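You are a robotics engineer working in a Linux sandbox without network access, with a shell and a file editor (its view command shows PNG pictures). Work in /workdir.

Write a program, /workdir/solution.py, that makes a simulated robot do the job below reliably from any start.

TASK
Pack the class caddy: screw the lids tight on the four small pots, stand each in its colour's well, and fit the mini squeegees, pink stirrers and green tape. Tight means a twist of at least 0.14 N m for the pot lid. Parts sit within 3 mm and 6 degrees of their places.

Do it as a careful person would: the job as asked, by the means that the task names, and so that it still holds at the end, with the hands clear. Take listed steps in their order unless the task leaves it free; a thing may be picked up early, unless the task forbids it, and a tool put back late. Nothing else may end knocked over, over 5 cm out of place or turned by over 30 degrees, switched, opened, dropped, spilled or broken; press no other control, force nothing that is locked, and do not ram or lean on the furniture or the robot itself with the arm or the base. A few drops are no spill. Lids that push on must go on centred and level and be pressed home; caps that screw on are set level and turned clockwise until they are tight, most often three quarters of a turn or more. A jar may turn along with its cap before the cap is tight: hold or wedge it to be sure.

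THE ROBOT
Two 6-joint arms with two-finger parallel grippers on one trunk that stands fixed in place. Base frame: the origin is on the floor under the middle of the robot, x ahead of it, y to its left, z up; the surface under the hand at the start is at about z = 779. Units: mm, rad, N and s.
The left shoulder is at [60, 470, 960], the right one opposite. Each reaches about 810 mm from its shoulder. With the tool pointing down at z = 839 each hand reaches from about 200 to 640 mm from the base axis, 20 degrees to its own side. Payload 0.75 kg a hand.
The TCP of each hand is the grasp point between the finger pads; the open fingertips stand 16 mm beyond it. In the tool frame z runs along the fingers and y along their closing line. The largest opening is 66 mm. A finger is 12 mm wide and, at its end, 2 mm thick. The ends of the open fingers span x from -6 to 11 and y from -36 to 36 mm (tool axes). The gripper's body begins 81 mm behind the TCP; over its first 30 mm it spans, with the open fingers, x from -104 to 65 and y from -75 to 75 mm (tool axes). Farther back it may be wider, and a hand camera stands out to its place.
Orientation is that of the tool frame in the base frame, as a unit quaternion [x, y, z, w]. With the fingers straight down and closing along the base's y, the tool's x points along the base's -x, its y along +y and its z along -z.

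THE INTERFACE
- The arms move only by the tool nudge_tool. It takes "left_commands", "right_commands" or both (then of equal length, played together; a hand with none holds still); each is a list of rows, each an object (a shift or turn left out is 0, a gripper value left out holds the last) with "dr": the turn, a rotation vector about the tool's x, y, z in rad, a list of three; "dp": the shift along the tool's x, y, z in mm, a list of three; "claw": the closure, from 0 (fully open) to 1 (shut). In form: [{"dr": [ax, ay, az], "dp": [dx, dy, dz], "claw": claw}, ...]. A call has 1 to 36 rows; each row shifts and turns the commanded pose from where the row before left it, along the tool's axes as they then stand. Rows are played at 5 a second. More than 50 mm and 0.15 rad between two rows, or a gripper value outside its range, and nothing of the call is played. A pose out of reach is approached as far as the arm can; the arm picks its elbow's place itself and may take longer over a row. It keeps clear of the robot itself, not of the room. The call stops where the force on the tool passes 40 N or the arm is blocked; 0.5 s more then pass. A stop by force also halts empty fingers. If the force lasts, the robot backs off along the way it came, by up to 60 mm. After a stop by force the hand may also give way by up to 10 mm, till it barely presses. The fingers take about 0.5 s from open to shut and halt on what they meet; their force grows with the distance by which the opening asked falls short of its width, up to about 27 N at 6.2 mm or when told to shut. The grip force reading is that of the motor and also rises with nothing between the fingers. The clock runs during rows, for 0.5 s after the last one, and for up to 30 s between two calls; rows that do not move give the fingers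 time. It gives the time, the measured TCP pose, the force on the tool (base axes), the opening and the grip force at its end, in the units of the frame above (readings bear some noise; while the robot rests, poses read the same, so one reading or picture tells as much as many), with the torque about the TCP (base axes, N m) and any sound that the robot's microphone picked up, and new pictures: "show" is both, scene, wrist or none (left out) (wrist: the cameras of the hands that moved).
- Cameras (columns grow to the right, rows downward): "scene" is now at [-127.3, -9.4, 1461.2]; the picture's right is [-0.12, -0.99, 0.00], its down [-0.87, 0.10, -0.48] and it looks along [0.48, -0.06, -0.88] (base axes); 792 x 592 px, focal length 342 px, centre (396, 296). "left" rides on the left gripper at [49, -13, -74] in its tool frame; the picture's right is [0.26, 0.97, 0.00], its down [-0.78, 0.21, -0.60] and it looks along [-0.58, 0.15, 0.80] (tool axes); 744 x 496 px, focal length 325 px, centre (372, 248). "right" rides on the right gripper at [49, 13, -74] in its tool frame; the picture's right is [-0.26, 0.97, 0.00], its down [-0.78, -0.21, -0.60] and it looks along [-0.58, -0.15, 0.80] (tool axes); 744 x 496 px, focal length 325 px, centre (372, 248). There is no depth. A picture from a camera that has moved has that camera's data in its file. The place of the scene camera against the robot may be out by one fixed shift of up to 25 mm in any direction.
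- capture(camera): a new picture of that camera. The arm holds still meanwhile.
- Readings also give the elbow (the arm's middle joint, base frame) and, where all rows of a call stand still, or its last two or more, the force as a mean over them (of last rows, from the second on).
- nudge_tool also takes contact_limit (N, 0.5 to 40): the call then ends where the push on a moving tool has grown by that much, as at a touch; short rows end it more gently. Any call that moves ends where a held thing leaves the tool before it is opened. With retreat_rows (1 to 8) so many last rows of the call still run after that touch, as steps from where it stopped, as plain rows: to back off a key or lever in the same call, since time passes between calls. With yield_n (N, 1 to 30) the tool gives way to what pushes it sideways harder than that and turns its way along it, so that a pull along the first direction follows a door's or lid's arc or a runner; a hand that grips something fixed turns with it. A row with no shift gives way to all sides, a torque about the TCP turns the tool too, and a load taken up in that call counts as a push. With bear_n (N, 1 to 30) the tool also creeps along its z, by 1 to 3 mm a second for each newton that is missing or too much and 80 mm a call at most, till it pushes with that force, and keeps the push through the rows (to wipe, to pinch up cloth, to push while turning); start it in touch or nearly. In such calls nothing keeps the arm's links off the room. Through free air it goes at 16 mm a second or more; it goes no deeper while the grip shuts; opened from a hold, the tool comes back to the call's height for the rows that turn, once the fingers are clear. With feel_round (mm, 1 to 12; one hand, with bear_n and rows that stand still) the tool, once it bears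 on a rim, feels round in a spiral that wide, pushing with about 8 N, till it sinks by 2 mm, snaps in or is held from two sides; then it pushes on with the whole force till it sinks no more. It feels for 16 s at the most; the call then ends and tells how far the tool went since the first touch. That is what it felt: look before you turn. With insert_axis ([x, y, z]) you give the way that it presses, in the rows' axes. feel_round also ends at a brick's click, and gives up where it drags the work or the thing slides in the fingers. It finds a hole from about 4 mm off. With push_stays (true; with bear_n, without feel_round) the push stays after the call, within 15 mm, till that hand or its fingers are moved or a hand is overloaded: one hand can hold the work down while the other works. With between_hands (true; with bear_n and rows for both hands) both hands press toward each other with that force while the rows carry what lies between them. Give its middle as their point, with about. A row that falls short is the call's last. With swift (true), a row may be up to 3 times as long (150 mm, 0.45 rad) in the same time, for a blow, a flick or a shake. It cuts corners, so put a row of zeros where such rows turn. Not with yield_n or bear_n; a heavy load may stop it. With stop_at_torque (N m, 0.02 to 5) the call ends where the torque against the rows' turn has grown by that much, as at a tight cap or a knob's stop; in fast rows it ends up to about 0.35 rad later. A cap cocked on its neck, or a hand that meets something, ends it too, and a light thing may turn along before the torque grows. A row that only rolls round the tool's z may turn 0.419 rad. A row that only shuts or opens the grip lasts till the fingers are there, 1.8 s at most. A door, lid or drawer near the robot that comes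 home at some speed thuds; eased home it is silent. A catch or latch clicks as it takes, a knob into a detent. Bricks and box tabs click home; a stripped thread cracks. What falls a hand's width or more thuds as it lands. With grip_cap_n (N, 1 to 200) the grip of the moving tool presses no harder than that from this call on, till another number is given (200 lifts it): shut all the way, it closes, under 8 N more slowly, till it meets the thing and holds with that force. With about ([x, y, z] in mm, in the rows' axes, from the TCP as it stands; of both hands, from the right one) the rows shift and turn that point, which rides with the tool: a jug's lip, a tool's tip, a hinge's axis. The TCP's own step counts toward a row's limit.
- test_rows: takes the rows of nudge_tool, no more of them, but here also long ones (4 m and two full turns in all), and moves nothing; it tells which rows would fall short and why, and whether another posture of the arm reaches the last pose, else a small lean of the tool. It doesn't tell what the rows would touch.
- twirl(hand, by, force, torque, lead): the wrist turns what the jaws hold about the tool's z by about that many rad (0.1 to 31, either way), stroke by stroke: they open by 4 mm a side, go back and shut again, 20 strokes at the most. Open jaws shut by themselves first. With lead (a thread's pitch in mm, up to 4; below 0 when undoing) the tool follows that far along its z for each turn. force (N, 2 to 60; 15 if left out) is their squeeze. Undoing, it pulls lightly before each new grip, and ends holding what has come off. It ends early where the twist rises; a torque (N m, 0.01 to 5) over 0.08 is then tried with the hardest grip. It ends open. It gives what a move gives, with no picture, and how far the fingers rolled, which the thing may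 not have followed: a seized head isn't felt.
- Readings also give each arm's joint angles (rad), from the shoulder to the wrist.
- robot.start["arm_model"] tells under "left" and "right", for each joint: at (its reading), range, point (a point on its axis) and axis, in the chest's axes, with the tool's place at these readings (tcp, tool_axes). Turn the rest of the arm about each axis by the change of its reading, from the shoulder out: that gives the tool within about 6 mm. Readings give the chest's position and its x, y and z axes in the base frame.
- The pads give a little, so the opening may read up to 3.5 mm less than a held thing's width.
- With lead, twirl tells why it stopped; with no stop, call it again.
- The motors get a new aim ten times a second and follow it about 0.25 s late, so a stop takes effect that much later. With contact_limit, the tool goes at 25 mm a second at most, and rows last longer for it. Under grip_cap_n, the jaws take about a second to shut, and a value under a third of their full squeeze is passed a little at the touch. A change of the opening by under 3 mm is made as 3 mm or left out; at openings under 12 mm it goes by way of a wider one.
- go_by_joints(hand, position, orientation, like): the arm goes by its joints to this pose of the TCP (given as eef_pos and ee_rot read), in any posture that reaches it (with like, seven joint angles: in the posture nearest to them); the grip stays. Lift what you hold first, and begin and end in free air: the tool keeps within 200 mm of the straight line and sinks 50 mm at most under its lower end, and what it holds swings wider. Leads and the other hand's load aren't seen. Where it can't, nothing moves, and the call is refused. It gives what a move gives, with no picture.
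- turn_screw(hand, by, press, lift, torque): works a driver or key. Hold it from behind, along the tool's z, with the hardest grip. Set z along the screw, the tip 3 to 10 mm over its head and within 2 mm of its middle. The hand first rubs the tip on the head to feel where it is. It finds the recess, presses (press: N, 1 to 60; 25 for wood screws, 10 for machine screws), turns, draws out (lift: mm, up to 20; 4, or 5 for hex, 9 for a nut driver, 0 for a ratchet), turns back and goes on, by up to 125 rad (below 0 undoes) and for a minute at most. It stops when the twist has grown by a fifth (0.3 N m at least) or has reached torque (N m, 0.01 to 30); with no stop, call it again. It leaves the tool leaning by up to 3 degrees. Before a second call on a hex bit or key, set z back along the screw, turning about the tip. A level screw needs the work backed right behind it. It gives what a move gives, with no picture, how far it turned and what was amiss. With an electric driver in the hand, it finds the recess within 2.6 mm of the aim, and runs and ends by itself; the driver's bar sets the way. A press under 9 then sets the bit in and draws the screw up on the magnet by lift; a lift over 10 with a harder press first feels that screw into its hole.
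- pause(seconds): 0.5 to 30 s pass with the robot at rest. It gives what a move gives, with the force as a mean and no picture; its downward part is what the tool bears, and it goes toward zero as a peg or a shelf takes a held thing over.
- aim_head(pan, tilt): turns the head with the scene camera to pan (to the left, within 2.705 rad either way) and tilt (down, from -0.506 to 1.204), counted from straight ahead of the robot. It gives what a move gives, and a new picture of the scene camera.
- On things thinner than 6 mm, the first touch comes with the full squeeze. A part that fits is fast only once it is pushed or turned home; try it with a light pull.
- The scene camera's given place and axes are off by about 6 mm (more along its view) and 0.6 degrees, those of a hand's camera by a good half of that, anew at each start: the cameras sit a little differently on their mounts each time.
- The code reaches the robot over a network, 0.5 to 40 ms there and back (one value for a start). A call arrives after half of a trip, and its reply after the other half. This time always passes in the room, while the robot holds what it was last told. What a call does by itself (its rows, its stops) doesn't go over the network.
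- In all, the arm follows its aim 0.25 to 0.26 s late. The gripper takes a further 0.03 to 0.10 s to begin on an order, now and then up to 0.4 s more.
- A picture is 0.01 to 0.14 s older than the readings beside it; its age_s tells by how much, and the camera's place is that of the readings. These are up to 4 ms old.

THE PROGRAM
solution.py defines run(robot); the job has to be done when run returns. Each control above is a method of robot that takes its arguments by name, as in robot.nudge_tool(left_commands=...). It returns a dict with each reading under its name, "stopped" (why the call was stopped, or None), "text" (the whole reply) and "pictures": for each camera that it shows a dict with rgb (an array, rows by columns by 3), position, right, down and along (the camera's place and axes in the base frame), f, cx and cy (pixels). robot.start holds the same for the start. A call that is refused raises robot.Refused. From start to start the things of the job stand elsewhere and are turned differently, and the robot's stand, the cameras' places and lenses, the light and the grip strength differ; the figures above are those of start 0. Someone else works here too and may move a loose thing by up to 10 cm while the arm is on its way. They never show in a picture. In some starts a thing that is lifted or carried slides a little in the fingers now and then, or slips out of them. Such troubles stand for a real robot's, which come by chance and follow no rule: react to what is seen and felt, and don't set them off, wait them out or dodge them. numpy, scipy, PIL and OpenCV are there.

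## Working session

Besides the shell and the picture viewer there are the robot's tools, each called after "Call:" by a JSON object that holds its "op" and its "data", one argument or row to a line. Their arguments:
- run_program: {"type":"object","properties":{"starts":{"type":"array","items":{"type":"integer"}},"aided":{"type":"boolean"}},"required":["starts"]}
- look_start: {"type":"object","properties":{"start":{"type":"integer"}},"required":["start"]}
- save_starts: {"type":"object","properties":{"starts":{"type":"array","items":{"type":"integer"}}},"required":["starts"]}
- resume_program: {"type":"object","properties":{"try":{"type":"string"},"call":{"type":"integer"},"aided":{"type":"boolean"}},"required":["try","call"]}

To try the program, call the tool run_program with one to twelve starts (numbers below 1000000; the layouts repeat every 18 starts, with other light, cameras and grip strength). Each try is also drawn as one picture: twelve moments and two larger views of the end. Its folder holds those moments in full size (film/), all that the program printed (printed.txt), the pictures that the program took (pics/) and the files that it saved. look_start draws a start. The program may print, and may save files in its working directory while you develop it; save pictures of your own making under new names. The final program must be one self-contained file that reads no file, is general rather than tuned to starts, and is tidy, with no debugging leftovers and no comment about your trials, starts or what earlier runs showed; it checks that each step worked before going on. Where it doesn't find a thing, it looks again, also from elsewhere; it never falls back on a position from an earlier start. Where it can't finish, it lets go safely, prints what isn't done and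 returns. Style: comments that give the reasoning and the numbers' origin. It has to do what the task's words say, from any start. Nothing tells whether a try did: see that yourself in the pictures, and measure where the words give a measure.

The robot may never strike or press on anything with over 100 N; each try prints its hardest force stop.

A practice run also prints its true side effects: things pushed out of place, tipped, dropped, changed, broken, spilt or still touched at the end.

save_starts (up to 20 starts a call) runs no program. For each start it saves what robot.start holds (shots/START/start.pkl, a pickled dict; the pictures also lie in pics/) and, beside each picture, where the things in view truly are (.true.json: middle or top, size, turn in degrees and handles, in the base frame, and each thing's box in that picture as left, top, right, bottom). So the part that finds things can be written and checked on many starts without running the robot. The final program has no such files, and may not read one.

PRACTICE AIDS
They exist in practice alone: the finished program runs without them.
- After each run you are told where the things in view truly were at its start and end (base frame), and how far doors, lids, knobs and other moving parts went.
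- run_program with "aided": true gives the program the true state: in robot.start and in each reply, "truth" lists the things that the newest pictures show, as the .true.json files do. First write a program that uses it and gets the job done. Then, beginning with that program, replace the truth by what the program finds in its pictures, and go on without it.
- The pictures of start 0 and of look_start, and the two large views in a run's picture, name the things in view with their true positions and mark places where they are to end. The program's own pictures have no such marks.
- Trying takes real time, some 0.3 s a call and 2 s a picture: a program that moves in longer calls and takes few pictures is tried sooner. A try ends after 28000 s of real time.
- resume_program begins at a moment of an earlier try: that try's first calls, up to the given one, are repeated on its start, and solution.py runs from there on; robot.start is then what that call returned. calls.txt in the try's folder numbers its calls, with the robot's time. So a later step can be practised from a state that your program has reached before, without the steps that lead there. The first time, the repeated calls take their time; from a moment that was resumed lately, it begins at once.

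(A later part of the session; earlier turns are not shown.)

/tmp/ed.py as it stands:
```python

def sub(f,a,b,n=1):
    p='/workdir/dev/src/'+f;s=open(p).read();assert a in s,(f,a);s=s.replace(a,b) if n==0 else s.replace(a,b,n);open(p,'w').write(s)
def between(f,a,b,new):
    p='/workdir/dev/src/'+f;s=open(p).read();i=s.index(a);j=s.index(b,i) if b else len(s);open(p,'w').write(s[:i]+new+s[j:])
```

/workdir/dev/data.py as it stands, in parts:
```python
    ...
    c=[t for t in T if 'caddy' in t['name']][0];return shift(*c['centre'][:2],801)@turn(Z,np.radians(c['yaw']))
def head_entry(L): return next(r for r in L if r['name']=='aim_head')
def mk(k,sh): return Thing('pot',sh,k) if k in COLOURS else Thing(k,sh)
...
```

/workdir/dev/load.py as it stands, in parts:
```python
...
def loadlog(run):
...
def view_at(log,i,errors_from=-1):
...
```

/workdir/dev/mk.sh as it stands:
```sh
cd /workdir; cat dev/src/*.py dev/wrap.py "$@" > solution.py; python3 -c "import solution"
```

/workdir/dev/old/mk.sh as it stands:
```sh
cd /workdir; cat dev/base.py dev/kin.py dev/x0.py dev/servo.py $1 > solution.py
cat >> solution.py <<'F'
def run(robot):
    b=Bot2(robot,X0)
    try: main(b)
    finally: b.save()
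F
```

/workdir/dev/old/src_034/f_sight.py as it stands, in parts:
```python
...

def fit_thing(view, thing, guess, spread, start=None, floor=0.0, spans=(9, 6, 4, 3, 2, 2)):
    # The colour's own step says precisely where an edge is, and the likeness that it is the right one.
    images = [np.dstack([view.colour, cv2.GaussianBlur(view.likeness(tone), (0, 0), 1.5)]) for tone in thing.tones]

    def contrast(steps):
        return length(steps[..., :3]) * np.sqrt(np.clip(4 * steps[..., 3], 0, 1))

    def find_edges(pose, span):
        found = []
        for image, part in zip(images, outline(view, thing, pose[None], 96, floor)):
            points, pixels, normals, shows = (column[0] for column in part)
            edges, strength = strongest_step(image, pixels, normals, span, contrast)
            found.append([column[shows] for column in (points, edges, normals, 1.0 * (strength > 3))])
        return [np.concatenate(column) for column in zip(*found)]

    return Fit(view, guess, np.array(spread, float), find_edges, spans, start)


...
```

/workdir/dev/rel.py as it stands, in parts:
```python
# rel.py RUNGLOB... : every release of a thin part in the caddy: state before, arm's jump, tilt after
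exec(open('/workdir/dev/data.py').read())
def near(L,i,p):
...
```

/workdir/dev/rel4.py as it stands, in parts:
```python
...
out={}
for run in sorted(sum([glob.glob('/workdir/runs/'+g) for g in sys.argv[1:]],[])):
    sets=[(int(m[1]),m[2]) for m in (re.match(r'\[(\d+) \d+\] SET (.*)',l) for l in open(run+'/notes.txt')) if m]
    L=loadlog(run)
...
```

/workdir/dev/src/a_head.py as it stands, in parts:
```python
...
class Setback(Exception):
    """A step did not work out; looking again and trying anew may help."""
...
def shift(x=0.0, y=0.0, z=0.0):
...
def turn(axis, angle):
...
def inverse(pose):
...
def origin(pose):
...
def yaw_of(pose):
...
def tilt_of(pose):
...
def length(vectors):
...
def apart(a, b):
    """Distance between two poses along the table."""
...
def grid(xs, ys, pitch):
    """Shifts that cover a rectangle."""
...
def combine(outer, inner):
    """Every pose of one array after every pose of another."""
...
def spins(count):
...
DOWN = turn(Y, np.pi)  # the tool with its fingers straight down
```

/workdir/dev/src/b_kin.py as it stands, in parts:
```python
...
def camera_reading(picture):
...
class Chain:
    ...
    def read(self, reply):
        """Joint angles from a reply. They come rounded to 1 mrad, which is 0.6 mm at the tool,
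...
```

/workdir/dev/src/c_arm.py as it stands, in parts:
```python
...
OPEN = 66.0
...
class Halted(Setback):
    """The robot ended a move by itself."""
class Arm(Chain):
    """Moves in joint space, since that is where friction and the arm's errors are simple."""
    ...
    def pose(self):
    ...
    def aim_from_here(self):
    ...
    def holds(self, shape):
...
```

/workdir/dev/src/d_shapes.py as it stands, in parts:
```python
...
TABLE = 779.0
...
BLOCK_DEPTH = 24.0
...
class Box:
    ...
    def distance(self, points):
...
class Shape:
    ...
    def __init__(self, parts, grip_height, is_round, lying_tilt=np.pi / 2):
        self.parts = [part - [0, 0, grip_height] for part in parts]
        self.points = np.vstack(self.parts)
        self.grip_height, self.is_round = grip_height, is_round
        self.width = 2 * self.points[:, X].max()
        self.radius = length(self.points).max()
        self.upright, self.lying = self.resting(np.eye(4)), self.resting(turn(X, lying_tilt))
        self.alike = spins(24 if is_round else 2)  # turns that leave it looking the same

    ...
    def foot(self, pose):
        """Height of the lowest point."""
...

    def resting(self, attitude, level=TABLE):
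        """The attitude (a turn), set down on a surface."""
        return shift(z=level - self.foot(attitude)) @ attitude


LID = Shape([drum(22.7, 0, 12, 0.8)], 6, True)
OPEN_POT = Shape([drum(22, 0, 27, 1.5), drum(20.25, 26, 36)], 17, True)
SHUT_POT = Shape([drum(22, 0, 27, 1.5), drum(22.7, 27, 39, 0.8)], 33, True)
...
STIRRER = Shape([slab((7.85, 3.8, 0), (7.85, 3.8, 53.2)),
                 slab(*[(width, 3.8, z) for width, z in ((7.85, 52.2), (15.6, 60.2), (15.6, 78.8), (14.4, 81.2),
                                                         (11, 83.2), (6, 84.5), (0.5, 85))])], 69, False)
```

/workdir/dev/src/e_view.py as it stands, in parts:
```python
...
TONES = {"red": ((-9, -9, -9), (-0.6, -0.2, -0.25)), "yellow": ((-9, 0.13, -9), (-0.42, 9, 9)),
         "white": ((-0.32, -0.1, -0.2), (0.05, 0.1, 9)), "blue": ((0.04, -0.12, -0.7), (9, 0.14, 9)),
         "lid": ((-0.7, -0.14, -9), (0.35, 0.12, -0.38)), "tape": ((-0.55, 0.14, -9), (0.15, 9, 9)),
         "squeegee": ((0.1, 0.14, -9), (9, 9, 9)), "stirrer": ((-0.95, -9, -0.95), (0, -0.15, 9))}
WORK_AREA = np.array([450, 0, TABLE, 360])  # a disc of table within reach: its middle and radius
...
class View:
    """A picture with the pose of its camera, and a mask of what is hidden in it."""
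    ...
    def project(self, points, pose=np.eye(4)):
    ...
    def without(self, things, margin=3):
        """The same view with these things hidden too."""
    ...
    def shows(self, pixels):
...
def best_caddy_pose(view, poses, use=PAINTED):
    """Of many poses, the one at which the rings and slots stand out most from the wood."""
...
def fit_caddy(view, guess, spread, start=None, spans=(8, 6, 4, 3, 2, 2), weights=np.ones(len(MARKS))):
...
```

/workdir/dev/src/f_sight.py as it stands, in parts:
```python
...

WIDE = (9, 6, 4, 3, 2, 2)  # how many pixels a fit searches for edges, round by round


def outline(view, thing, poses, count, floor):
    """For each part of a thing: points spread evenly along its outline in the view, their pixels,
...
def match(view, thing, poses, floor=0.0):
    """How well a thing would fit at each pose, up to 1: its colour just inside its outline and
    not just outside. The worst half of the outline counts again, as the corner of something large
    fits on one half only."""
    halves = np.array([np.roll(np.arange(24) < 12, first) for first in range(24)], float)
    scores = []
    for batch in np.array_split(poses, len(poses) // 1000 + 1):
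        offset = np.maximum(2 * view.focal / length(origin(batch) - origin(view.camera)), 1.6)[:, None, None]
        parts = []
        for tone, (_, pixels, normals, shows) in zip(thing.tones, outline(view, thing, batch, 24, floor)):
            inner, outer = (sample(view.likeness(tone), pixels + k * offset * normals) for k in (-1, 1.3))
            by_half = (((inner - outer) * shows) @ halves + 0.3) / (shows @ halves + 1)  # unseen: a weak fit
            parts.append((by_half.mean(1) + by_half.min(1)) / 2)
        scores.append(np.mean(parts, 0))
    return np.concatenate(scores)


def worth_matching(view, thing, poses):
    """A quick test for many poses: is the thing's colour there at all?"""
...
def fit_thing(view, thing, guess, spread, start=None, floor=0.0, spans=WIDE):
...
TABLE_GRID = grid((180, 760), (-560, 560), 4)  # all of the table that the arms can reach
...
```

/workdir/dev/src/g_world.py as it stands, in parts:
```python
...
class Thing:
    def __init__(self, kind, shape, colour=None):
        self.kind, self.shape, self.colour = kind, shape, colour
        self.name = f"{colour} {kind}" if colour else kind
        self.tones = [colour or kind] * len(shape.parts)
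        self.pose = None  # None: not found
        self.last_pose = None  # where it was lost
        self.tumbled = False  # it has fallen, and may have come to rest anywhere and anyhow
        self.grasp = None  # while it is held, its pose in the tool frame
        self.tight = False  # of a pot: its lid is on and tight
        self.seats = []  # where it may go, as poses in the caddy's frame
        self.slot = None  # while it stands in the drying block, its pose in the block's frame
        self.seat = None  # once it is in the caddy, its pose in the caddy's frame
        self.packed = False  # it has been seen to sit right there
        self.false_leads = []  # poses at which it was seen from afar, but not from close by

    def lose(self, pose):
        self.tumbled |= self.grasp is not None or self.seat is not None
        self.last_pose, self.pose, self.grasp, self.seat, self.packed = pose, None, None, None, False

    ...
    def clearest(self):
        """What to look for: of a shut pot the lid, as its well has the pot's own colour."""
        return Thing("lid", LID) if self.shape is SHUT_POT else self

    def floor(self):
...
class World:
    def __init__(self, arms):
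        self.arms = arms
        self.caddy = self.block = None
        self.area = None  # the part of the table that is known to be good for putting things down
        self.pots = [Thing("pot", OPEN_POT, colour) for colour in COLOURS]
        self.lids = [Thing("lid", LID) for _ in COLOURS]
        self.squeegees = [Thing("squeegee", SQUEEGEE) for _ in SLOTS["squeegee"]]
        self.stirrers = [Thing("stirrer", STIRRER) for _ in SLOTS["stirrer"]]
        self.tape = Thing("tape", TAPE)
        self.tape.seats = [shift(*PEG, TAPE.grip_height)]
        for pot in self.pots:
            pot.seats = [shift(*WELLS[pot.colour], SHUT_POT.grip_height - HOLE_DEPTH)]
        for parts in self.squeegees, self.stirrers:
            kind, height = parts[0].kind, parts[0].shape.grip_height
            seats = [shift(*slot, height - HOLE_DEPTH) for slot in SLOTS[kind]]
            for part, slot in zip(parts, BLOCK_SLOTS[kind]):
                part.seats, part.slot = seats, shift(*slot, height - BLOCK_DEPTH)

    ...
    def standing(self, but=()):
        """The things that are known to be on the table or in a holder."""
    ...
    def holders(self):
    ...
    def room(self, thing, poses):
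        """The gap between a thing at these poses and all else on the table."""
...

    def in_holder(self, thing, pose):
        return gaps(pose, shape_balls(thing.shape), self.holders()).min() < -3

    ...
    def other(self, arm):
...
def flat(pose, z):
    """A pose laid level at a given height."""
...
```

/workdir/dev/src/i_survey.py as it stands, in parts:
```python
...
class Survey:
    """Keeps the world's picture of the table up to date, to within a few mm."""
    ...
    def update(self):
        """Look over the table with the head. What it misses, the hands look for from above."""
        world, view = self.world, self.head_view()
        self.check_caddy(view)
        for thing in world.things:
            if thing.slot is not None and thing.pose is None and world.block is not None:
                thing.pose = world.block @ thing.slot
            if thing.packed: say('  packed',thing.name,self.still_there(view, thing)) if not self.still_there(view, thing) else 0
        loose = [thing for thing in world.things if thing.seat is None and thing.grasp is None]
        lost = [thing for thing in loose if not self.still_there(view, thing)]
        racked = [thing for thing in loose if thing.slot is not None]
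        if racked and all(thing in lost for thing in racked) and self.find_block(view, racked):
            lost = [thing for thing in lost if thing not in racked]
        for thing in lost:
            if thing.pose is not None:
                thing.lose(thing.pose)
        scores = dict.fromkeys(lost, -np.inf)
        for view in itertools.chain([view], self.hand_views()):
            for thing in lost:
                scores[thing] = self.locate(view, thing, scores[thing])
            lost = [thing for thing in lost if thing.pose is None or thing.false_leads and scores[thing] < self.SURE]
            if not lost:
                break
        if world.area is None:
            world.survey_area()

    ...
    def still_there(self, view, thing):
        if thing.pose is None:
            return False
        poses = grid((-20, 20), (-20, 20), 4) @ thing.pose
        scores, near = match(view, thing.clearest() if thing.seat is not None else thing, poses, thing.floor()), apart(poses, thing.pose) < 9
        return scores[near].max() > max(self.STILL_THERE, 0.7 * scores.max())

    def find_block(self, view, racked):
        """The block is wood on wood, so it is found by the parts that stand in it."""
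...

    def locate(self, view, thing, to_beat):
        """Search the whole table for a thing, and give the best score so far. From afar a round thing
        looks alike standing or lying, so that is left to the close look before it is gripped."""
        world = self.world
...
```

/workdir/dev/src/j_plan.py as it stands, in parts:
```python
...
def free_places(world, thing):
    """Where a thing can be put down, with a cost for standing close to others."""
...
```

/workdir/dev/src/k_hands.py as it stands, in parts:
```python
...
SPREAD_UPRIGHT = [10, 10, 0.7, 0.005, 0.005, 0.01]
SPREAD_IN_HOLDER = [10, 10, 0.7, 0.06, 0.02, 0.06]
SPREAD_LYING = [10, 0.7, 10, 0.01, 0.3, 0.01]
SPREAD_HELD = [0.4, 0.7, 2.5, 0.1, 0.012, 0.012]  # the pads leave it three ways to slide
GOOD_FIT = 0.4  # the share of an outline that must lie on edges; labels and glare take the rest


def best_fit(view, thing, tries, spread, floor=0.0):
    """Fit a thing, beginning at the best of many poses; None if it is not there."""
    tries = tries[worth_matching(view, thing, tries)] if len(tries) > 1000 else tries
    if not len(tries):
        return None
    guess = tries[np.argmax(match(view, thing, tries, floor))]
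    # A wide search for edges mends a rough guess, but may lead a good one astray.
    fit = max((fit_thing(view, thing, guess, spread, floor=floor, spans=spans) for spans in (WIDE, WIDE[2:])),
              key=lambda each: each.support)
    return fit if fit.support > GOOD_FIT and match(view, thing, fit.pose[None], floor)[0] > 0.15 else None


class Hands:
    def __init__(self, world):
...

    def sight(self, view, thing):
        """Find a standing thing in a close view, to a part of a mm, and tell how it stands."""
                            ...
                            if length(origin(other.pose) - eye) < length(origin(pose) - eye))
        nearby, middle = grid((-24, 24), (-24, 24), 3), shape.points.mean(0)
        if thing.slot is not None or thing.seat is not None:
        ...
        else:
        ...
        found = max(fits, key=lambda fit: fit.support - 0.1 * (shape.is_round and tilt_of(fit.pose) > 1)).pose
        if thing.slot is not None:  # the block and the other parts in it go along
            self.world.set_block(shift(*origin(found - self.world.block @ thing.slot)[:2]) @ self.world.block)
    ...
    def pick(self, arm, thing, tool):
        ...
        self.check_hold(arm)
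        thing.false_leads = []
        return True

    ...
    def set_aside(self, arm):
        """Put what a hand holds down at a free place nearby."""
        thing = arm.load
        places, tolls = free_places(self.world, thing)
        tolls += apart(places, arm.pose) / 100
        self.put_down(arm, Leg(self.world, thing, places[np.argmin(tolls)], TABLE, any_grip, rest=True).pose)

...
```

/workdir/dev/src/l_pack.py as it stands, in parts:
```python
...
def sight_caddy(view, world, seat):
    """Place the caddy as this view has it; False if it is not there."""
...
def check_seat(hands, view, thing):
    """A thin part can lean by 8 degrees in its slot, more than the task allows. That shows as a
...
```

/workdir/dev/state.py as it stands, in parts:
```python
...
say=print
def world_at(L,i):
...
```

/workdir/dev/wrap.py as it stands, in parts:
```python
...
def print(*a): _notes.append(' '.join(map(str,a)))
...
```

View /tmp/ov.png

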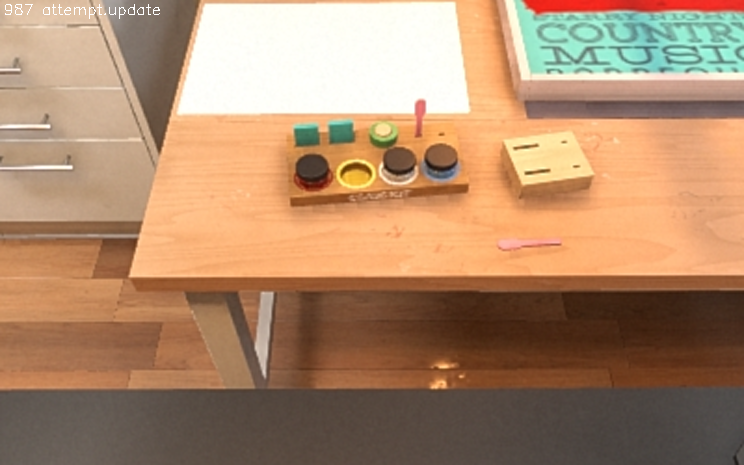

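```bash
cd /workdir; cat > /tmp/e7.py <<'EOF'
exec(open('/tmp/ed.py').read())
sub('d_shapes.py','''        self.radius = length(self.points).max()
''','''        self.middle = shift(*(self.points.min(0) + self.points.max(0)) / 2)
''')
between('d_shapes.py','    def resting(self','LID = Shape','''    def resting(self, attitude):
        """The attitude (a turn), set down on the table with its middle over the origin."""
        centred = attitude @ inverse(self.middle)
        return shift(z=TABLE - self.foot(centred)) @ centred


''')
sub('g_world.py','''        self.slot = None  # while''','''        self.first_slot = self.slot = None  # while''')
sub('g_world.py','''                part.seats, part.slot = seats, shift(*slot, height - BLOCK_DEPTH)''','''                part.seats = seats
                part.first_slot = part.slot = shift(*slot, height - BLOCK_DEPTH)''')
sub('g_world.py','''self.grasp is not None or self.seat is not None
''','''self.grasp is not None or self.seat is not None or len(self.false_leads) > 1
''')
sub('g_world.py','''        """What to look for: of a shut pot the lid, as its well has the pot's own colour."""
        return Thing("lid", LID) if self.shape is SHUT_POT else self
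''','''        """What to look for: of a shut pot in or over its well only the lid, as the well has the pot's colour."""
        return Thing("lid", LID) if self.shape is SHUT_POT and (self.seat is not None or self.grasp is not None) else self
''')
sub('g_world.py','''    def in_holder(self''','''    def on_top(self, spots):
        """Shifts along the table, each raised to the top of the holder that stands there."""
        probes = origin(spots) + [0, 0, TABLE + 1]
        return shift(z=np.max([(box.top - TABLE) * (box.distance(probes) < 0) for box in self.holders()], 0)) @ spots

    def in_holder(self''')
sub('i_survey.py','''        scores, near = match(view, thing.clearest() if thing.seat is not None else thing, poses, thing.floor()), apart(poses, thing.pose) < 9''',
'''        scores, near = match(view, thing.clearest(), poses, thing.floor()), apart(poses, thing.pose) < 9''')
sub('i_survey.py','''            if thing.packed: say('  packed',thing.name,self.still_there(view, thing)) if not self.still_there(view, thing) else 0
''','')
between('i_survey.py','    def locate(self',None,'''    def whereabouts(self, thing):
        """Where to search for a thing: the slot or seat that it would be in, if any, and its poses."""
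        world, shape = self.world, thing.shape
        spots, attitudes = TABLE_GRID, [shape.upright] if shape.is_round else list(spins(24) @ shape.lying)
        if thing.tumbled:
            spots, near = world.on_top(spots), grid((-6, 6), (-6, 6), 3)
            attitudes += [*spins(12) @ shape.lying, shape.resting(DOWN)] if shape.is_round else []
            for seat in thing.seats if shape is not OPEN_POT else []:
                if not any(other.seat is seat for other in world.standing(but=[thing])):
                    yield None, seat, near @ world.caddy @ seat
            if thing.first_slot is not None:
                yield thing.first_slot, None, near @ world.block @ thing.first_slot
        for attitude in attitudes:
            yield None, None, spots @ attitude

    def locate(self, view, thing, to_beat):
        """Search the whole table for a thing, and give the best score so far. Just how it stands
        is left to the close look before it is gripped."""
        world, guess = self.world, copy.copy(thing)
        if thing.slot is not None and world.block is None:
            self.find_block(view, [part for part in world.things if part.slot is not None])
        if thing.slot is not None and (world.block is None or thing.pose is not None and not thing.tumbled):
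            return to_beat
        unclaimed = view.without((other for other in world.standing(but=[thing]) if other.tones[-1] == thing.tones[-1]), 1)
        near = world.caddy if thing.last_pose is None else thing.last_pose
        for guess.slot, guess.seat, poses in self.whereabouts(thing):
            poses = poses[worth_matching(view, thing, poses) & unclaimed.shows(view.project(np.zeros((1, 3)), poses))[:, 0]]
            if not len(poses):
                continue
            matches = match(view, guess.clearest(), poses, guess.floor())
            # Of equal matches the nearer is the likelier, and one that has misled before the less likely.
            scores = matches - apart(poses, near) / 4000 - 0.15 * sum(apart(poses, lead) < 20 for lead in thing.false_leads)
            for best in np.argsort(-scores):
                if scores[best] > to_beat and matches[best] > self.FOUND and (
                        guess.slot is not None or guess.seat is not None or world.room(thing, poses[best]) > -8):
                    thing.pose, thing.slot, thing.seat, to_beat = poses[best], guess.slot, guess.seat, scores[best]
        return to_beat
''')
sub('k_hands.py','''GOOD_FIT = 0.4''','''SPREAD_TUMBLED = [10, 10, 10, 0.3, 0.3, 0.3]
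GOOD_FIT = 0.4''')
sub('k_hands.py','''class Hands:''','''def tumbles(view, thing):
    """Poses for a thing that may be propped up anyhow, on the table or on up to a pot's height of
    other things: rounds of random tries, each finer than the last and spread about its best."""
    random, shape = np.random.default_rng(0), thing.shape

    def steps(count, size, angle):
        poses = shift(*random.normal(0, size, (3, count)))
        poses[:, :3, :3] = Rotation.from_rotvec(random.normal(0, angle, (count, 3))).as_matrix()
        return poses

    poses = thing.pose @ shape.middle @ steps(40000, 15, 2) @ inverse(shape.middle)
    poses = poses[worth_matching(view, thing, poses)]
    for size in 5, 3, 1.5:
        poses = poses[np.abs(shape.foot(poses) - TABLE - 22) < 26]
        if len(poses):
            poses = combine(poses[np.argsort(-match(view, thing, poses))[:30]], steps(60, size, size / 25))
    return poses


class Hands:''')
between('k_hands.py','        nearby, middle = grid(','        if thing.slot is not None:  # the block','''        nearby = grid((-24, 24), (-24, 24), 3)
        if thing.slot is not None or thing.seat is not None:
            guesses = [(combine(nearby, pose @ turn(Z, np.array([-0.15, 0, 0.15]))), SPREAD_IN_HOLDER, thing.floor())]
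        else:
            there = nearby @ flat(pose @ shape.middle, 0)
            there = self.world.on_top(there) if thing.tumbled else there
            lying = spins(24) @ shape.lying
            same_way = np.abs(yaw_of(lying)) < np.pi / 2
            guesses = [(combine(there, lying[way]), SPREAD_LYING, 0.0) for way in (same_way, ~same_way)]
            if shape.is_round:
                # Seen from nearly above, a pot's glossy side mirrors the table, and its foot is lost.
                floors = [0.0] + [TABLE + 5] * (thing.kind == "pot")
                guesses += [(there @ shape.upright, SPREAD_UPRIGHT, floor) for floor in floors]
            if thing.tumbled:
                guesses += [(tumbles(view, thing), SPREAD_TUMBLED, 0.0)]
        fits = [(fit.support - 0.1 * (shape.is_round and tilt_of(fit.pose) > 1) - 0.12 * (spread is SPREAD_TUMBLED), fit.pose)
                for tries, spread, floor in guesses if (fit := best_fit(view, thing.clearest(), tries, spread, floor))]
        if thing.tumbled: say('  tumbled',thing.name,[(round(s,2),origin(p).round(),round(tilt_of(p),2)) for s,p in fits])
        if not fits:
            thing.false_leads.append(pose)
            thing.lose(pose)
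            raise Setback(f"the {thing.name} is not where it was seen")
        found = max(fits, key=lambda fit: fit[0])[1]  # the plainest way to stand has the benefit of the doubt
''')
sub('k_hands.py','''        thing.false_leads = []
''','''        thing.false_leads, thing.tumbled = [], False
''')
sub('k_hands.py','''        """Put what a hand holds down at a free place nearby."""
        thing = arm.load
        places, tolls = free_places(self.world, thing)
        tolls += apart(places, arm.pose) / 100
''','''        """Put what a hand holds down, at a free place from which it can get to the table's middle."""
        thing = arm.load
        places, tolls = free_places(self.world, thing)
        tolls += apart(places, shift(*WORK_AREA[:3])) / 30
''')
sub('k_hands.py','''    tries = tries[worth_matching(view, thing, tries)] if len(tries) > 1000 else tries''','''    tries = tries[worth_matching(view, thing, tries)] if len(tries) > 1000 else tries''')
EOF
python3 /tmp/e7.py; grep -n "radius" dev/src/*.py | grep "shape\." ; cat > dev/exp/drop.py <<'EOF'
_play=Arm.play
RNG=None;P_DROP=0.035
def play(self,rows):
    global RNG
    if RNG is None: RNG=np.random.default_rng(int(self.robot.start['left_eef_pos'][0]*10))
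    st=[f.name for f in traceback.extract_stack()]
    carrying=self.load is not None and self.holds(self.load.shape) and ('travel' in st or 'pick' in st and 'slide' in st)
    if carrying and rows and 'dp' in rows[0] and RNG.random()<P_DROP*min(len(rows)+1,8):
        k=int(RNG.integers(len(rows)));rows=[dict(r) for r in rows[:k+1]][-36:] if k<36 else [dict(rows[0])]
        rows[-1]['claw']=max(0,1-(self.width+10)/OPEN);name=self.load.name
        _play(self,rows);_play(self,[{'claw':1.0}]);self.aim_from_here()
        say('DROP',name,origin(self.pose).round());raise Halted('dropped')
    _play(self,rows)
Arm.play=play
EOF
sh dev/mk.sh dev/exp/drop.py; cat > /tmp/t1.py <<'EOF'
exec(open('/workdir/dev/state.py').read())
run,i='034_start18',391
L=loadlog(run);w=world_at(L,i);a,v=view_at(L,i);t=w.pots[3]
print(sight_caddy(v,w,t.seat),origin(t.pose))
s=t.clearest();tries=combine(grid((-24,24),(-24,24),3),t.pose@turn(Z,np.array([-0.15,0,0.15])));m=match(v,s,tries,t.floor())
for k in np.argsort(-m)[:12:3]:
    f=fit_thing(v,s,tries[k],SPREAD_IN_HOLDER,floor=t.floor());print(m[k],origin(tries[k]),f.support,origin(f.pose),match(v,s,f.pose[None],t.floor()))
f=fit_thing(v,s,t.pose,SPREAD_IN_HOLDER,floor=t.floor(),spans=WIDE[2:]);print(f.support,origin(f.pose))
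EOF
python3 /tmp/t1.py
```

```text
True [401.04 -42.42 819.  ]
0.3786284712716364 [398.04 -39.42 819.  ] 0.3854166666666667 [398.65 -37.31 818.55] [0.4]
0.3705438934051647 [401.04 -42.42 819.  ] 0.7708333333333334 [400.73 -42.68 819.5 ] [0.36]
0.3472004781548793 [401.04 -45.42 819.  ] 0.7604166666666666 [400.68 -42.68 819.55] [0.37]
0.32927597523308716 [401.04 -45.42 819.  ] 0.7708333333333334 [400.71 -42.67 819.54] [0.36]
0.7395833333333334 [400.67 -42.66 819.56]
```

```bash
cd /workdir; cat > /tmp/e8.py <<'EOF'
exec(open('/tmp/ed.py').read())
between('k_hands.py','def best_fit(','def tumbles(','''def best_fit(view, thing, tries, spread, floor=0.0):
    """Fit a thing, beginning at the three best of many poses that lie apart, since a shadow of
    about its colour may mislead one of them. None if it is not there."""
    tries, fits = tries[worth_matching(view, thing, tries)] if len(tries) > 1000 else tries, []
    tries = tries[np.argsort(-match(view, thing, tries, floor))]
    while len(tries) and len(fits) < 3:
        fits.append(fit_thing(view, thing, tries[0], spread, floor=floor))
        tries = tries[apart(tries, tries[0]) > 4]
    good = [fit for fit in fits if fit.support > GOOD_FIT and match(view, thing, fit.pose[None], floor)[0] > 0.15]
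    return max(good, key=lambda fit: fit.support, default=None)


''')
sub('f_sight.py','spans=WIDE','spans=(9, 6, 4, 3, 2, 2)')
sub('f_sight.py','''WIDE = (9, 6, 4, 3, 2, 2)  # how many pixels a fit searches for edges, round by round


''','')
sub('f_sight.py','''    scores = []
    for batch in np.array_split(poses, len(poses) // 1000 + 1):''','''    scores = [np.zeros(0)]
    for batch in (poses[first:first + 1000] for first in range(0, len(poses), 1000)):''')
sub('k_hands.py','''        poses = poses[np.abs(shape.foot(poses) - TABLE - 22) < 26]
        if len(poses):
            poses = combine(poses[np.argsort(-match(view, thing, poses))[:30]], steps(60, size, size / 25))''','''        poses = poses[np.abs(shape.foot(poses) - TABLE - 22) < 26]
        poses = combine(poses[np.argsort(-match(view, thing, poses))[:30]], steps(60, size, size / 25))''')
sub('i_survey.py','''            if not len(poses):
                continue
''','')
EOF
python3 /tmp/e8.py; cat > /tmp/t1.py <<'EOF'
exec(open('/workdir/dev/state.py').read())
run,i='034_start18',391
L=loadlog(run);w=world_at(L,i);a,v=view_at(L,i);t=w.pots[3]
print(sight_caddy(v,w,t.seat),origin(t.pose));check_seat(Hands(w),v,t)
t.seat=None;t.tumbled=True;t0=time.time();Hands(w).sight(v,t);print(time.time()-t0)
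L=loadlog('034_start8');w=world_at(L,987);t=[x for x in w.stirrers if x.seat is None][0];t.slot=None
s=Survey(None,w);p=pic(L[987]);v=View(p,camera_reading(p))
fit = fit_caddy(v, w.caddy, s.CADDY_SPREAD, best_caddy_pose(v,w.caddy@grid((-20,20),(-20,20),2)),spans=(3, 2, 2, 2));v=View(p,w.caddy@inverse(fit.pose)@camera_reading(p))
for t.tumbled in False,True:
    t.pose=None;t0=time.time();print(s.locate(v,t,-9),None if t.pose is None else origin(t.pose),t.seat,time.time()-t0)
EOF
python3 /tmp/t1.py
```

```text
True [401.04 -42.42 819.  ]
  seat blue pot [ 0.3  -0.32  0.55  0.04  0.01  0.14] True
  tumbled blue pot [(np.float64(0.39), array([397., -36., 825.]), np.float64(0.74))]
2.628558397293091
-9 None None 0.6163771152496338
-9 None None 0.5900964736938477
```

```bash
cd /workdir; cat >> /tmp/t1.py <<'EOF'
P=shift(411,-225)@spins(24)@STIRRER.lying
P=combine(grid((-8,8),(-8,8),2),P);m=match(v,t,P);print(m.max(),origin(P[m.argmax()]@STIRRER.middle),worth_matching(v,t,P)[m.argmax()])
px=v.project(np.zeros((1,3)),P[m.argmax()])[0].round().astype(int);print(v.tone[px[1]-2:px[1]+3,px[0]],TONES['stirrer'],v.tone[px[1]+8,px[0]])
EOF
python3 /tmp/t1.py | tail -8
```

```text
-9 None None 0.5228569507598877
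-9 None None 0.5031857490539551
0.26206134552655164 [ 411.  -221.   780.9] False
[[-0.45 -0.09  0.13]
 [-0.4  -0.11  0.15]
 [-0.39 -0.13  0.15]
 [-0.42 -0.14  0.13]
 [-0.51 -0.13  0.03]] ((-0.95, -9, -0.95), (0, -0.15, 9)) [-0.78  0.03 -0.02]
```

```bash
cd /workdir; sed -i 's/"stirrer": ((-0.95, -9, -0.95), (0, -0.15, 9))/"stirrer": ((-0.95, -9, -0.95), (0, -0.11, 9))/' dev/src/e_view.py; python3 /tmp/t1.py | tail -8 | head -3; sh dev/mk.sh dev/exp/drop.py
```

```text
0.551312692081692 [ 412.  -197.5  780.9] None 0.7251665592193604
0.551312692081692 [ 412.  -197.5  780.9] None 0.7062089443206787
0.6270719423284248 [ 411.  -223.   780.9] True
```

Call:
{"op": "run_program", "data": {
  "starts": [3,8,20,22],
  "aided": true
}}

```text
start 3: the program ran to its end; ended at 1393 s after 1017 calls; force stops 0; side effects: none; picture: runs/037_start3/film.png
truly, at the start (base frame, mm): class caddy middle [516.0, -109.0, 800.0], turned -92.0 degrees; red paste pot middle [375.0, 94.0, 797.0], turned 67.0 degrees; yellow paste pot middle [576.0, 150.0, 797.0], turned -179.0 degrees; white paste pot middle [456.0, 140.0, 797.0], turned -111.0 degrees; blue paste pot middle [574.0, 75.0, 797.0], turned -58.0 degrees; mini squeegee middle [490.0, -292.0, 810.0], turned -83.0 degrees; paddle stirrer middle [497.0, -349.0, 826.0], turned -83.0 degrees; mini squeegee middle [540.0, -286.0, 810.0], turned -83.0 degrees; paddle stirrer middle [547.0, -343.0, 826.0], turned -83.0 degrees; green tape roll middle [387.0, -446.0, 786.0], turned -124.0 degrees; pot lid middle [371.0, -26.0, 785.0], turned 10.0 degrees; pot lid middle [383.0, -99.0, 785.0], turned 10.0 degrees; pot lid middle [372.0, -173.0, 785.0], turned -22.0 degrees; pot lid middle [369.0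, -287.0, 785.0], turned -110.0 degrees; drying block middle [518.0, -313.0, 793.0], turned -83.0 degrees
truly, at the end (base frame, mm): class caddy middle [516.0, -110.0, 800.0], turned -92.0 degrees; red paste pot middle [436.0, 22.0, 797.0], turned -161.0 degrees; yellow paste pot middle [406.0, 113.0, 797.0], turned -165.0 degrees; white paste pot middle [507.0, 123.0, 797.0], turned -124.0 degrees; blue paste pot middle [573.0, 75.0, 797.0], turned -58.0 degrees; mini squeegee middle [557.0, -15.0, 812.0], turned -93.0 degrees; paddle stirrer middle [495.0, -347.0, 827.0], turned -85.0 degrees; mini squeegee middle [550.0, -249.0, 797.0], turned -91.0 degrees; paddle stirrer middle [552.0, -179.0, 829.0], turned -95.0 degrees; green tape roll middle [553.0, -126.0, 808.0], turned 128.0 degrees; pot lid middle [436.0, 22.0, 812.0], turned -77.0 degrees; pot lid middle [507.0, 123.0, 816.0], turned -75.0 degrees; pot lid middle [460.0, 105.0, 785.0], turned 36.0 degrees; pot lid middle [512.0, 63.0, 785.0], turned -10.0 degrees; drying block middle [517.0, -312.0, 793.0], turned -85.0 degrees
setbacks 74 not done 7

start 8: the program ran to its end; ended at 3064 s after 1723 calls; force stops 0; side effects: kit lid1 on the floor; picture: runs/037_start8/film.png
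truly, at the start (base frame, mm): class caddy middle [588.0, -19.0, 800.0], turned -84.0 degrees; red paste pot middle [408.0, 183.0, 797.0], turned 51.0 degrees; yellow paste pot middle [636.0, 166.0, 797.0], turned 82.0 degrees; white paste pot middle [486.0, 184.0, 797.0], turned 55.0 degrees; blue paste pot middle [414.0, 87.0, 797.0], turned 78.0 degrees; mini squeegee middle [515.0, -245.0, 810.0], turned -79.0 degrees; paddle stirrer middle [526.0, -301.0, 826.0], turned -79.0 degrees; mini squeegee middle [564.0, -235.0, 810.0], turned -79.0 degrees; paddle stirrer middle [575.0, -291.0, 826.0], turned -79.0 degrees; green tape roll middle [654.0, -254.0, 787.0], turned 169.0 degrees; pot lid middle [562.0, 230.0, 785.0], turned 111.0 degrees; pot lid middle [435.0, 9.0, 785.0], turned -93.0 degrees; pot lid middle [491.0, -376.0, 785.0], turned -143.0 degrees; pot lid middle [437.0, -136.0, 785.0], turned -115.0 degrees; drying block middle [544.0, -264.0, 793.0], turned -79.0 degrees
truly, at the end (base frame, mm): class caddy middle [556.0, -28.0, 800.0], turned -85.0 degrees; red paste pot middle [408.0, 183.0, 797.0], turned 51.0 degrees; yellow paste pot middle [525.0, -1.0, 804.0], turned 134.0 degrees; white paste pot middle [486.0, 184.0, 797.0], turned 55.0 degrees; blue paste pot middle [414.0, 87.0, 797.0], turned 78.0 degrees; mini squeegee middle [586.0, 69.0, 812.0], turned -85.0 degrees; paddle stirrer middle [603.0, -127.0, 829.0], turned -88.0 degrees; mini squeegee middle [561.0, -241.0, 810.0], turned -79.0 degrees; paddle stirrer middle [599.0, -93.0, 828.0], turned -87.0 degrees; green tape roll middle [679.0, -89.0, 787.0], turned 25.0 degrees; pot lid middle [408.0, 183.0, 816.0], turned -154.0 degrees; pot lid middle [632.0, 967.0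, 6.0], turned -98.0 degrees; pot lid middle [525.0, -1.0, 819.0], turned 65.0 degrees; pot lid middle [457.0, -50.0, 785.0], turned -121.0 degrees; drying block middle [542.0, -268.0, 793.0], turned -79.0 degrees
setbacks 52 not done 5

start 20: the program ran to its end; ended at 1558 s after 1032 calls; force stops 0; side effects: none; picture: runs/037_start20/film.png
truly, at the start (base frame, mm): class caddy middle [540.0, 21.0, 800.0], turned -85.0 degrees; red paste pot middle [421.0, 46.0, 797.0], turned -177.0 degrees; yellow paste pot middle [583.0, 302.0, 797.0], turned -30.0 degrees; white paste pot middle [436.0, 270.0, 797.0], turned 74.0 degrees; blue paste pot middle [546.0, 225.0, 797.0], turned -104.0 degrees; mini squeegee middle [485.0, -153.0, 810.0], turned -90.0 degrees; paddle stirrer middle [485.0, -210.0, 826.0], turned -90.0 degrees; mini squeegee middle [535.0, -153.0, 810.0], turned -90.0 degrees; paddle stirrer middle [535.0, -210.0, 826.0], turned -90.0 degrees; green tape roll middle [462.0, -286.0, 786.0], turned -60.0 degrees; pot lid middle [323.0, 82.0, 785.0], turned -29.0 degrees; pot lid middle [407.0, 192.0, 785.0], turned -20.0 degrees; pot lid middle [369.0, -44.0, 785.0], turned -91.0 degrees; pot lid middle [367.0, -207.0, 785.0], turned 177.0 degrees; drying block middle [510.0, -177.0, 793.0], turned -90.0 degrees
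truly, at the end (base frame, mm): class caddy middle [529.0, 23.0, 800.0], turned -84.0 degrees; red paste pot middle [492.0, 109.0, 804.0], turned 177.0 degrees; yellow paste pot middle [499.0, 50.0, 804.0], turned 37.0 degrees; white paste pot middle [437.0, 269.0, 797.0], turned 74.0 degrees; blue paste pot middle [511.0, -69.0, 804.0], turned -23.0 degrees; mini squeegee middle [557.0, 122.0, 812.0], turned -85.0 degrees; paddle stirrer middle [628.0, -138.0, 781.0], turned -94.0 degrees; mini squeegee middle [536.0, -153.0, 810.0], turned -89.0 degrees; paddle stirrer middle [574.0, -40.0, 828.0], turned -85.0 degrees; green tape roll middle [568.0, 12.0, 808.0], turned 44.0 degrees; pot lid middle [492.0, 109.0, 819.0], turned 3.0 degrees; pot lid middle [499.0, 50.0, 819.0], turned 148.0 degrees; pot lid middle [437.0, 271.0, 821.0], turned -19.0 degrees; pot lid middle [511.0, -69.0, 819.0], turned 89.0 degrees; drying block middle [511.0, -177.0, 793.0], turned -89.0 degrees
setbacks 41 not done 3

start 22: the program ran to its end; ended at 2301 s after 1275 calls; force stops 1, the hardest at 40 N; side effects: kit lid1 on the floor; picture: runs/037_start22/film.png
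truly, at the start (base frame, mm): class caddy middle [533.0, -71.0, 800.0], turned -100.0 degrees; red paste pot middle [384.0, -208.0, 797.0], turned 99.0 degrees; yellow paste pot middle [564.0, 140.0, 797.0], turned 117.0 degrees; white paste pot middle [394.0, 189.0, 797.0], turned 161.0 degrees; blue paste pot middle [388.0, 106.0, 797.0], turned -32.0 degrees; mini squeegee middle [490.0, -262.0, 810.0], turned -94.0 degrees; paddle stirrer middle [487.0, -319.0, 826.0], turned -94.0 degrees; mini squeegee middle [540.0, -266.0, 810.0], turned -94.0 degrees; paddle stirrer middle [537.0, -322.0, 826.0], turned -94.0 degrees; green tape roll middle [416.0, -302.0, 786.0], turned -116.0 degrees; pot lid middle [392.0, 11.0, 785.0], turned -66.0 degrees; pot lid middle [337.0, -108.0, 785.0], turned -168.0 degrees; pot lid middle [406.0, -105.0, 785.0], turned 79.0 degrees; pot lid middle [402.0, -439.0, 785.0], turned 20.0 degrees; drying block middle [514.0, -288.0, 793.0], turned -94.0 degrees
truly, at the end (base frame, mm): class caddy middle [533.0, -72.0, 800.0], turned -100.0 degrees; red paste pot middle [385.0, -205.0, 797.0], turned 99.0 degrees; yellow paste pot middle [511.0, -37.0, 804.0], turned -145.0 degrees; white paste pot middle [534.0, 145.0, 797.0], turned -110.0 degrees; blue paste pot middle [390.0, 104.0, 797.0], turned -32.0 degrees; mini squeegee middle [587.0, 14.0, 812.0], turned -100.0 degrees; paddle stirrer middle [552.0, -179.0, 829.0], turned 80.0 degrees; mini squeegee middle [578.0, -34.0, 812.0], turned -100.0 degrees; paddle stirrer middle [559.0, -145.0, 828.0], turned -99.0 degrees; green tape roll middle [575.0, -98.0, 820.0], turned 100.0 degrees; pot lid middle [530.0, 144.0, 821.0], turned 160.0 degrees; pot lid middle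 [511.0, -37.0, 819.0], turned -13.0 degrees; pot lid middle [427.0, 57.0, 785.0], turned 126.0 degrees; drying block middle [512.0, -289.0, 793.0], turned -94.0 degrees
setbacks 45 not done 4
```

```bash
cd /workdir; cat > dev/drops.py <<'EOF'
import re
exec(open('/workdir/dev/data.py').read())
key={'lid':'pot lid','squeegee':'mini sq','stirrer':'paddle','tape':'green tape'}
for run in sorted(sum([glob.glob('/workdir/runs/'+g) for g in sys.argv[1:]],[])):
    L=loadlog(run);print('==',run[14:]);prev='';last=None;n=0
    for l in open(run+'/notes.txt'):
        l=l.rstrip();m=re.match(r'\[(\d+) \d+\] DROP (.*) \[(.*)\]',l);out=None
        if 'held thing left' in l and '!!' in l: out='  REAL slip '+l[5:16]
        if m:
            i=int(m[1]);p=np.array(m[3].split(),float);r=next((x for x in L[i:] if x['name']=='aim_head'),L[-1])
            ts=[t for t in r['truth'] if key.get(m[2],m[2].split()[0]+' paste') in t['name']];t=min(ts,key=lambda t:length(np.array(t['centre'][:2])-p[:2])) if ts else None
            out='%d DROP %s from %s %s -> %s'%(i,m[2],p.astype(int),L[i]['stack'][-6:-4],t and (np.array(t['centre']).astype(int),t['tilt']))
        elif 'SETBACK' in l and 'dropped' not in prev: out='     '+l.split()[0]+' '+prev.split(': ')[-1][:60]+' '+re.sub("[' ]",'',l.split('SETBACK')[1])[:40]
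        if out:
            k=re.sub(r'\[\d+','',out)
            if k==last: n+=1
            else:
                if n: print('          x',n+1)
                print(out.replace('array','').replace("'",''));n=0
            last=k
        prev=l
EOF
python3 dev/drops.py '037_start3' '037_start20'
```

```text
== 037_start20
  REAL slip  call 106 s
     [106 the held thing left the tool; the commanded pose is now the  [tighten,travel,follow,send,play,play]
236 DROP lid from [404 298 861] [set_lid, travel] -> (([362, 315, 785]), 180)
254 DROP lid from [ 373 -201  832] [put_down, travel] -> (([ 372, -207,  785]), 0)
276 DROP lid from [400 305 848] [set_lid, travel] -> (([400, 303, 785]), 180)
308 DROP lid from [406 301 862] [set_lid, travel] -> (([437, 271, 821]), 180)
     [320 the white pot is not where it was seen [prepare,bring,pick,sight]
     [350 no grip takes the lid to its place [set_lid,bring,__init__,best_route]
404 DROP lid from [504 217 861] [set_lid, travel] -> (([517, 214, 802]), 90)
474 DROP lid from [529 294 854] [set_lid, travel] -> (([535, 289, 785]), 0)
570 DROP yellow pot from [329 147 894] [aim, travel] -> (([333, 138, 797]), 0)
672 DROP squeegee from [ 530 -150  904] [put_down, travel] -> (([ 535, -153,  810]), 0)
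     [681 no grip takes the squeegee to its place [__init__,easiest,easiest,__init__,best_
          x 4
709 DROP stirrer from [ 531 -207  873] [pick, slide] -> (([ 485, -209,  827]), 2)
744 DROP stirrer from [ 558 -109  919] [aim, travel] -> (([574, -41, 829]), 0)
     [753 no grip takes the stirrer to its place [__init__,easiest,easiest,__init__,best_
          x 4
782 DROP tape from [ 466 -283  830] [put_down, travel] -> (([ 464, -286,  786]), 0)
801 DROP tape from [ 365 -153  849] [put_down, travel] -> (([ 390, -175,  786]), 0)
823 DROP tape from [561  16 851] [aim, travel] -> (([569,   9, 808]), 0)
     [856 not everything sits right []
          x 2
     [930 the white pot is not where it was seen [prepare,bring,pick,sight]
     [952 no grip takes the white pot to its place [prepare,bring,__init__,best_route]
          x 4
     [976 no grip takes the squeegee to its place [__init__,easiest,easiest,__init__,best_
          x 5
     [1001 no grip takes the stirrer to its place [__init__,easiest,easiest,__init__,best_
== 037_start3
132 DROP yellow pot from [379 126 877] [put_down, travel] -> (([406, 113, 797]), 0)
     [141 no grip takes the yellow pot to its place [prepare,bring,__init__,best_route]
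          x 4
216 DROP lid from [505 126 845] [set_lid, travel] -> (([506, 125, 816]), 0)
235 DROP lid from [384 -45 820] [put_down, travel] -> (([386, -80, 785]), 0)
272 DROP lid from [476 123 923] [set_lid, travel] -> (([460, 105, 785]), 180)
     [309 the white pot is not where it was seen [set_lid,sight]
320 DROP lid from [419 118 997] [look_down_on, travel] -> (([460, 105, 785]), 180)
     [329 the white pot is not in sight []
362 DROP blue pot from [572  77 841] [put_down, travel] -> (([573,  75, 797]), 0)
     [384 no grip takes the blue pot to its place [prepare,bring,__init__,best_route]
          x 4
482 DROP red pot from [471  -4 881] [aim, travel] -> (([431,  14, 805]), 36)
     [508 no grip takes the red pot to its place [__init__,bring,__init__,best_route]
     [530 no grip takes the red pot to its place [__init__,easiest,easiest,__init__,best_
          x 3
593 DROP squeegee from [ 485 -290  904] [aim, travel] -> (([ 490, -291,  810]), 0)
637 DROP squeegee from [ 491 -269  907] [put_down, travel] -> (([ 550, -252,  808]), 83)
     [646 no grip takes the squeegee to its place [__init__,easiest,easiest,__init__,best_
          x 4
675 DROP stirrer from [ 498 -345  898] [pick, slide] -> (([ 497, -347,  827]), 1)
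692 DROP stirrer from [ 547 -343  899] [pick, slide] -> (([ 546, -342,  827]), 0)
709 DROP stirrer from [ 545 -341  897] [pick, slide] -> (([ 545, -343,  826]), 0)
     [742 no grip takes the stirrer to its place [__init__,easiest,easiest,__init__,best_
          x 5
783 DROP tape from [ 554 -128  861] [aim, travel] -> (([ 553, -126,  808]), 0)
     [792 no grip takes the tape to its place [__init__,easiest,easiest,__init__,best_
          x 4
     [819 no grip takes the yellow pot to its place [prepare,bring,__init__,best_route]
          x 5
     [850 no grip takes the lid to its place [set_lid,bring,__init__,best_route]
          x 2
     [871 no grip takes the lid to its place [set_lid,easiest,easiest,__init__,best_r
          x 3
     [886 no grip takes the blue pot to its place [prepare,bring,__init__,best_route]
          x 5
     [911 no grip takes the red pot to its place [__init__,easiest,easiest,__init__,best_
          x 5
     [936 no grip takes the squeegee to its place [__init__,easiest,easiest,__init__,best_
          x 5
     [961 no grip takes the stirrer to its place [__init__,easiest,easiest,__init__,best_
          x 5
     [986 no grip takes the tape to its place [__init__,easiest,easiest,__init__,best_
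```

```bash
cd /workdir; cat > /tmp/t2.py <<'EOF'
exec(open('/workdir/dev/state.py').read())
key={'lid':'pot lid','squeegee':'mini sq','stirrer':'paddle','tape':'green tape'}
def show(run,i,name):
    L=loadlog(run);w=world_at(L,i+1)
    for t in w.things:
        if t.name==name and t.pose is not None: print(run,i,name,origin(t.pose@t.shape.middle).round(),'tilt %.0f'%np.degrees(tilt_of(t.pose)),'seat' if t.seat is not None else '','held' if t.grasp is not None else '', 'room %.0f'%w.room(t,t.pose))
    print('     true',[(t['centre'],t['tilt']) for t in L[i]['truth'] if key.get(name,name.split()[0]+' paste') in t['name']])
for a in [(350,'lid'),(681,'squeegee'),(753,'stirrer'),(952,'white pot')]: show('037_start20',*a)
for a in [(141,'yellow pot'),(384,'blue pot'),(508,'red pot'),(530,'red pot'),(646,'squeegee'),(742,'stirrer'),(792,'tape')]: show('037_start3',*a)
EOF
python3 /tmp/t2.py; grep -h tumbled runs/037_start3/notes.txt runs/037_start20/notes.txt | sed 's/np.float64//g; s/array//g' | cut -c1-200
```

```text
037_start20 350 lid [436. 273. 823.] tilt 174   room 75
037_start20 350 lid [ 360. -200.  802.] tilt 90   room 93
     true [([330.0, 25.0, 812.0], 0), ([330.0, 148.0, 812.0], 0), ([437.0, 271.0, 821.0], 180), ([372.0, -207.0, 785.0], 0)]
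037_start20 681 squeegee [556. 122. 812.] tilt 4 seat  room -13
037_start20 681 squeegee [ 592. -156.  782.] tilt 87   room 7
     true [([557.0, 120.0, 812.0], 5), ([535.0, -153.0, 810.0], 0)]
037_start20 753 stirrer [ 628. -136.  781.] tilt 90   room -5
037_start20 753 stirrer [574. -39. 829.] tilt 0 seat  room -13
     true [([628.0, -138.0, 781.0], 90), ([574.0, -41.0, 829.0], 0)]
037_start20 952 white pot [497.  -8. 812.] tilt 31   room -14
     true [([437.0, 269.0, 797.0], 0)]
037_start3 141 yellow pot [408. 112. 797.] tilt 180   room 11
     true [([406.0, 113.0, 797.0], 0)]
037_start3 384 blue pot [576.  76. 797.] tilt 180   room 23
     true [([573.0, 75.0, 797.0], 0)]
037_start3 508 red pot [485.  71. 796.] tilt 90   room 12
     true [([431.0, 14.0, 805.0], 36)]
037_start3 530 red pot [485.  71. 796.] tilt 90   room 12
     true [([431.0, 14.0, 805.0], 36)]
037_start3 646 squeegee [558. -14. 812.] tilt 0 seat  room -13
037_start3 646 squeegee [ 572. -260.  782.] tilt 87   room -6
     true [([557.0, -15.0, 812.0], 0), ([550.0, -252.0, 808.0], 83)]
037_start3 742 stirrer [ 556. -380.  781.] tilt 90   room -5
037_start3 742 stirrer [ 552. -179.  829.] tilt 0 seat  room -13
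     true [([495.0, -347.0, 827.0], 1), ([552.0, -179.0, 829.0], 0)]
037_start3 792 tape [ 540. -124.  822.] tilt 90   room -8
     true [([553.0, -126.0, 808.0], 0)]
[247 368]   tumbled lid [((0.91), ([386., -79., 785.]), (0.0)), ((0.79), ([386., -79., 787.]), (0.32))]
[508 767]   tumbled red pot [((0.21), ([499.,  70., 796.]), (1.57))]
[606 909]   tumbled squeegee [((0.7), ([ 490., -291.,  829.]), (0.02))]
[704 1024]   tumbled stirrer [((0.9), ([ 547., -342.,  853.]), (0.02))]
[721 1043]   tumbled stirrer [((0.91), ([ 546., -342.,  853.]), (0.0))]
[847 1188]   tumbled lid [((0.53), ([508., 126., 812.]), (0.85))]
[850 1194]   tumbled lid [((0.63), ([506., 124., 818.]), (2.88))]
[862 1218]   tumbled lid [((0.33), ([488., 205., 812.]), (2.12))]
[118 208]   tumbled red pot [((0.7), ([372.,  -8., 813.]), (0.0)), ((0.92), ([372.,  -8., 813.]), (0.0)), ((0.69), ([372.,  -8., 812.]), (0.15))]
[266 437]   tumbled lid [((0.91), ([362., 317., 787.]), (0.0)), ((0.69), ([363., 317., 788.]), (2.61))]
[269 442]   tumbled lid [((0.99), ([361., 317., 787.]), (0.0)), ((0.78), ([361., 317., 787.]), (3.04))]
[288 475]   tumbled lid [((0.81), ([399., 304., 787.]), (0.0)), ((0.23), ([396., 305., 802.]), (2.6))]
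[346 566]   tumbled lid [((0.88), ([437., 273., 823.]), (0.0))]
[350 572]   tumbled lid [((0.78), ([436., 273., 823.]), (3.05))]
[376 621]   tumbled lid [((1.0), ([ 373., -206.,  785.]), (0.0)), ((0.88), ([ 373., -206.,  786.]), (0.41))]
[379 624]   tumbled lid [((1.0), ([ 373., -206.,  785.]), (0.0)), ((0.78), ([ 373., -206.,  786.]), (3.07))]
[448 746]   tumbled lid [((0.71), ([517., 216., 803.]), (1.56)), ((0.71), ([517., 216., 803.]), (1.58)), ((0.63), ([517., 217., 805.]), (1.57))]
[486 800]   tumbled lid [((0.98), ([534., 291., 787.]), (0.0)), ((0.88), ([534., 291., 787.]), (0.08))]
[582 951]   tumbled yellow pot [((0.89), ([332., 139., 813.]), (0.01)), ((0.93), ([332., 139., 813.]), (0.0)), ((0.79), ([332., 139., 813.]), (0.01))]
[794 1221]   tumbled tape [((0.99), ([ 465., -284.,  786.]), (0.0)), ((0.86), ([ 465., -284.,  786.]), (0.02))]
[813 1247]   tumbled tape [((0.96), ([ 390., -174.,  786.]), (0.0)), ((0.75), ([ 390., -174.,  786.]), (3.13))]
[835 1289]   tumbled tape [((0.99), ([569.,  11., 809.]), (0.0))]
[952 1469]   tumbled white pot [((0.43), ([487., -11., 819.]), (0.0)), ((0.43), ([487., -11., 819.]), (0.0)), ((0.58), ([497.,  -7., 811.]), (0.55))]
```

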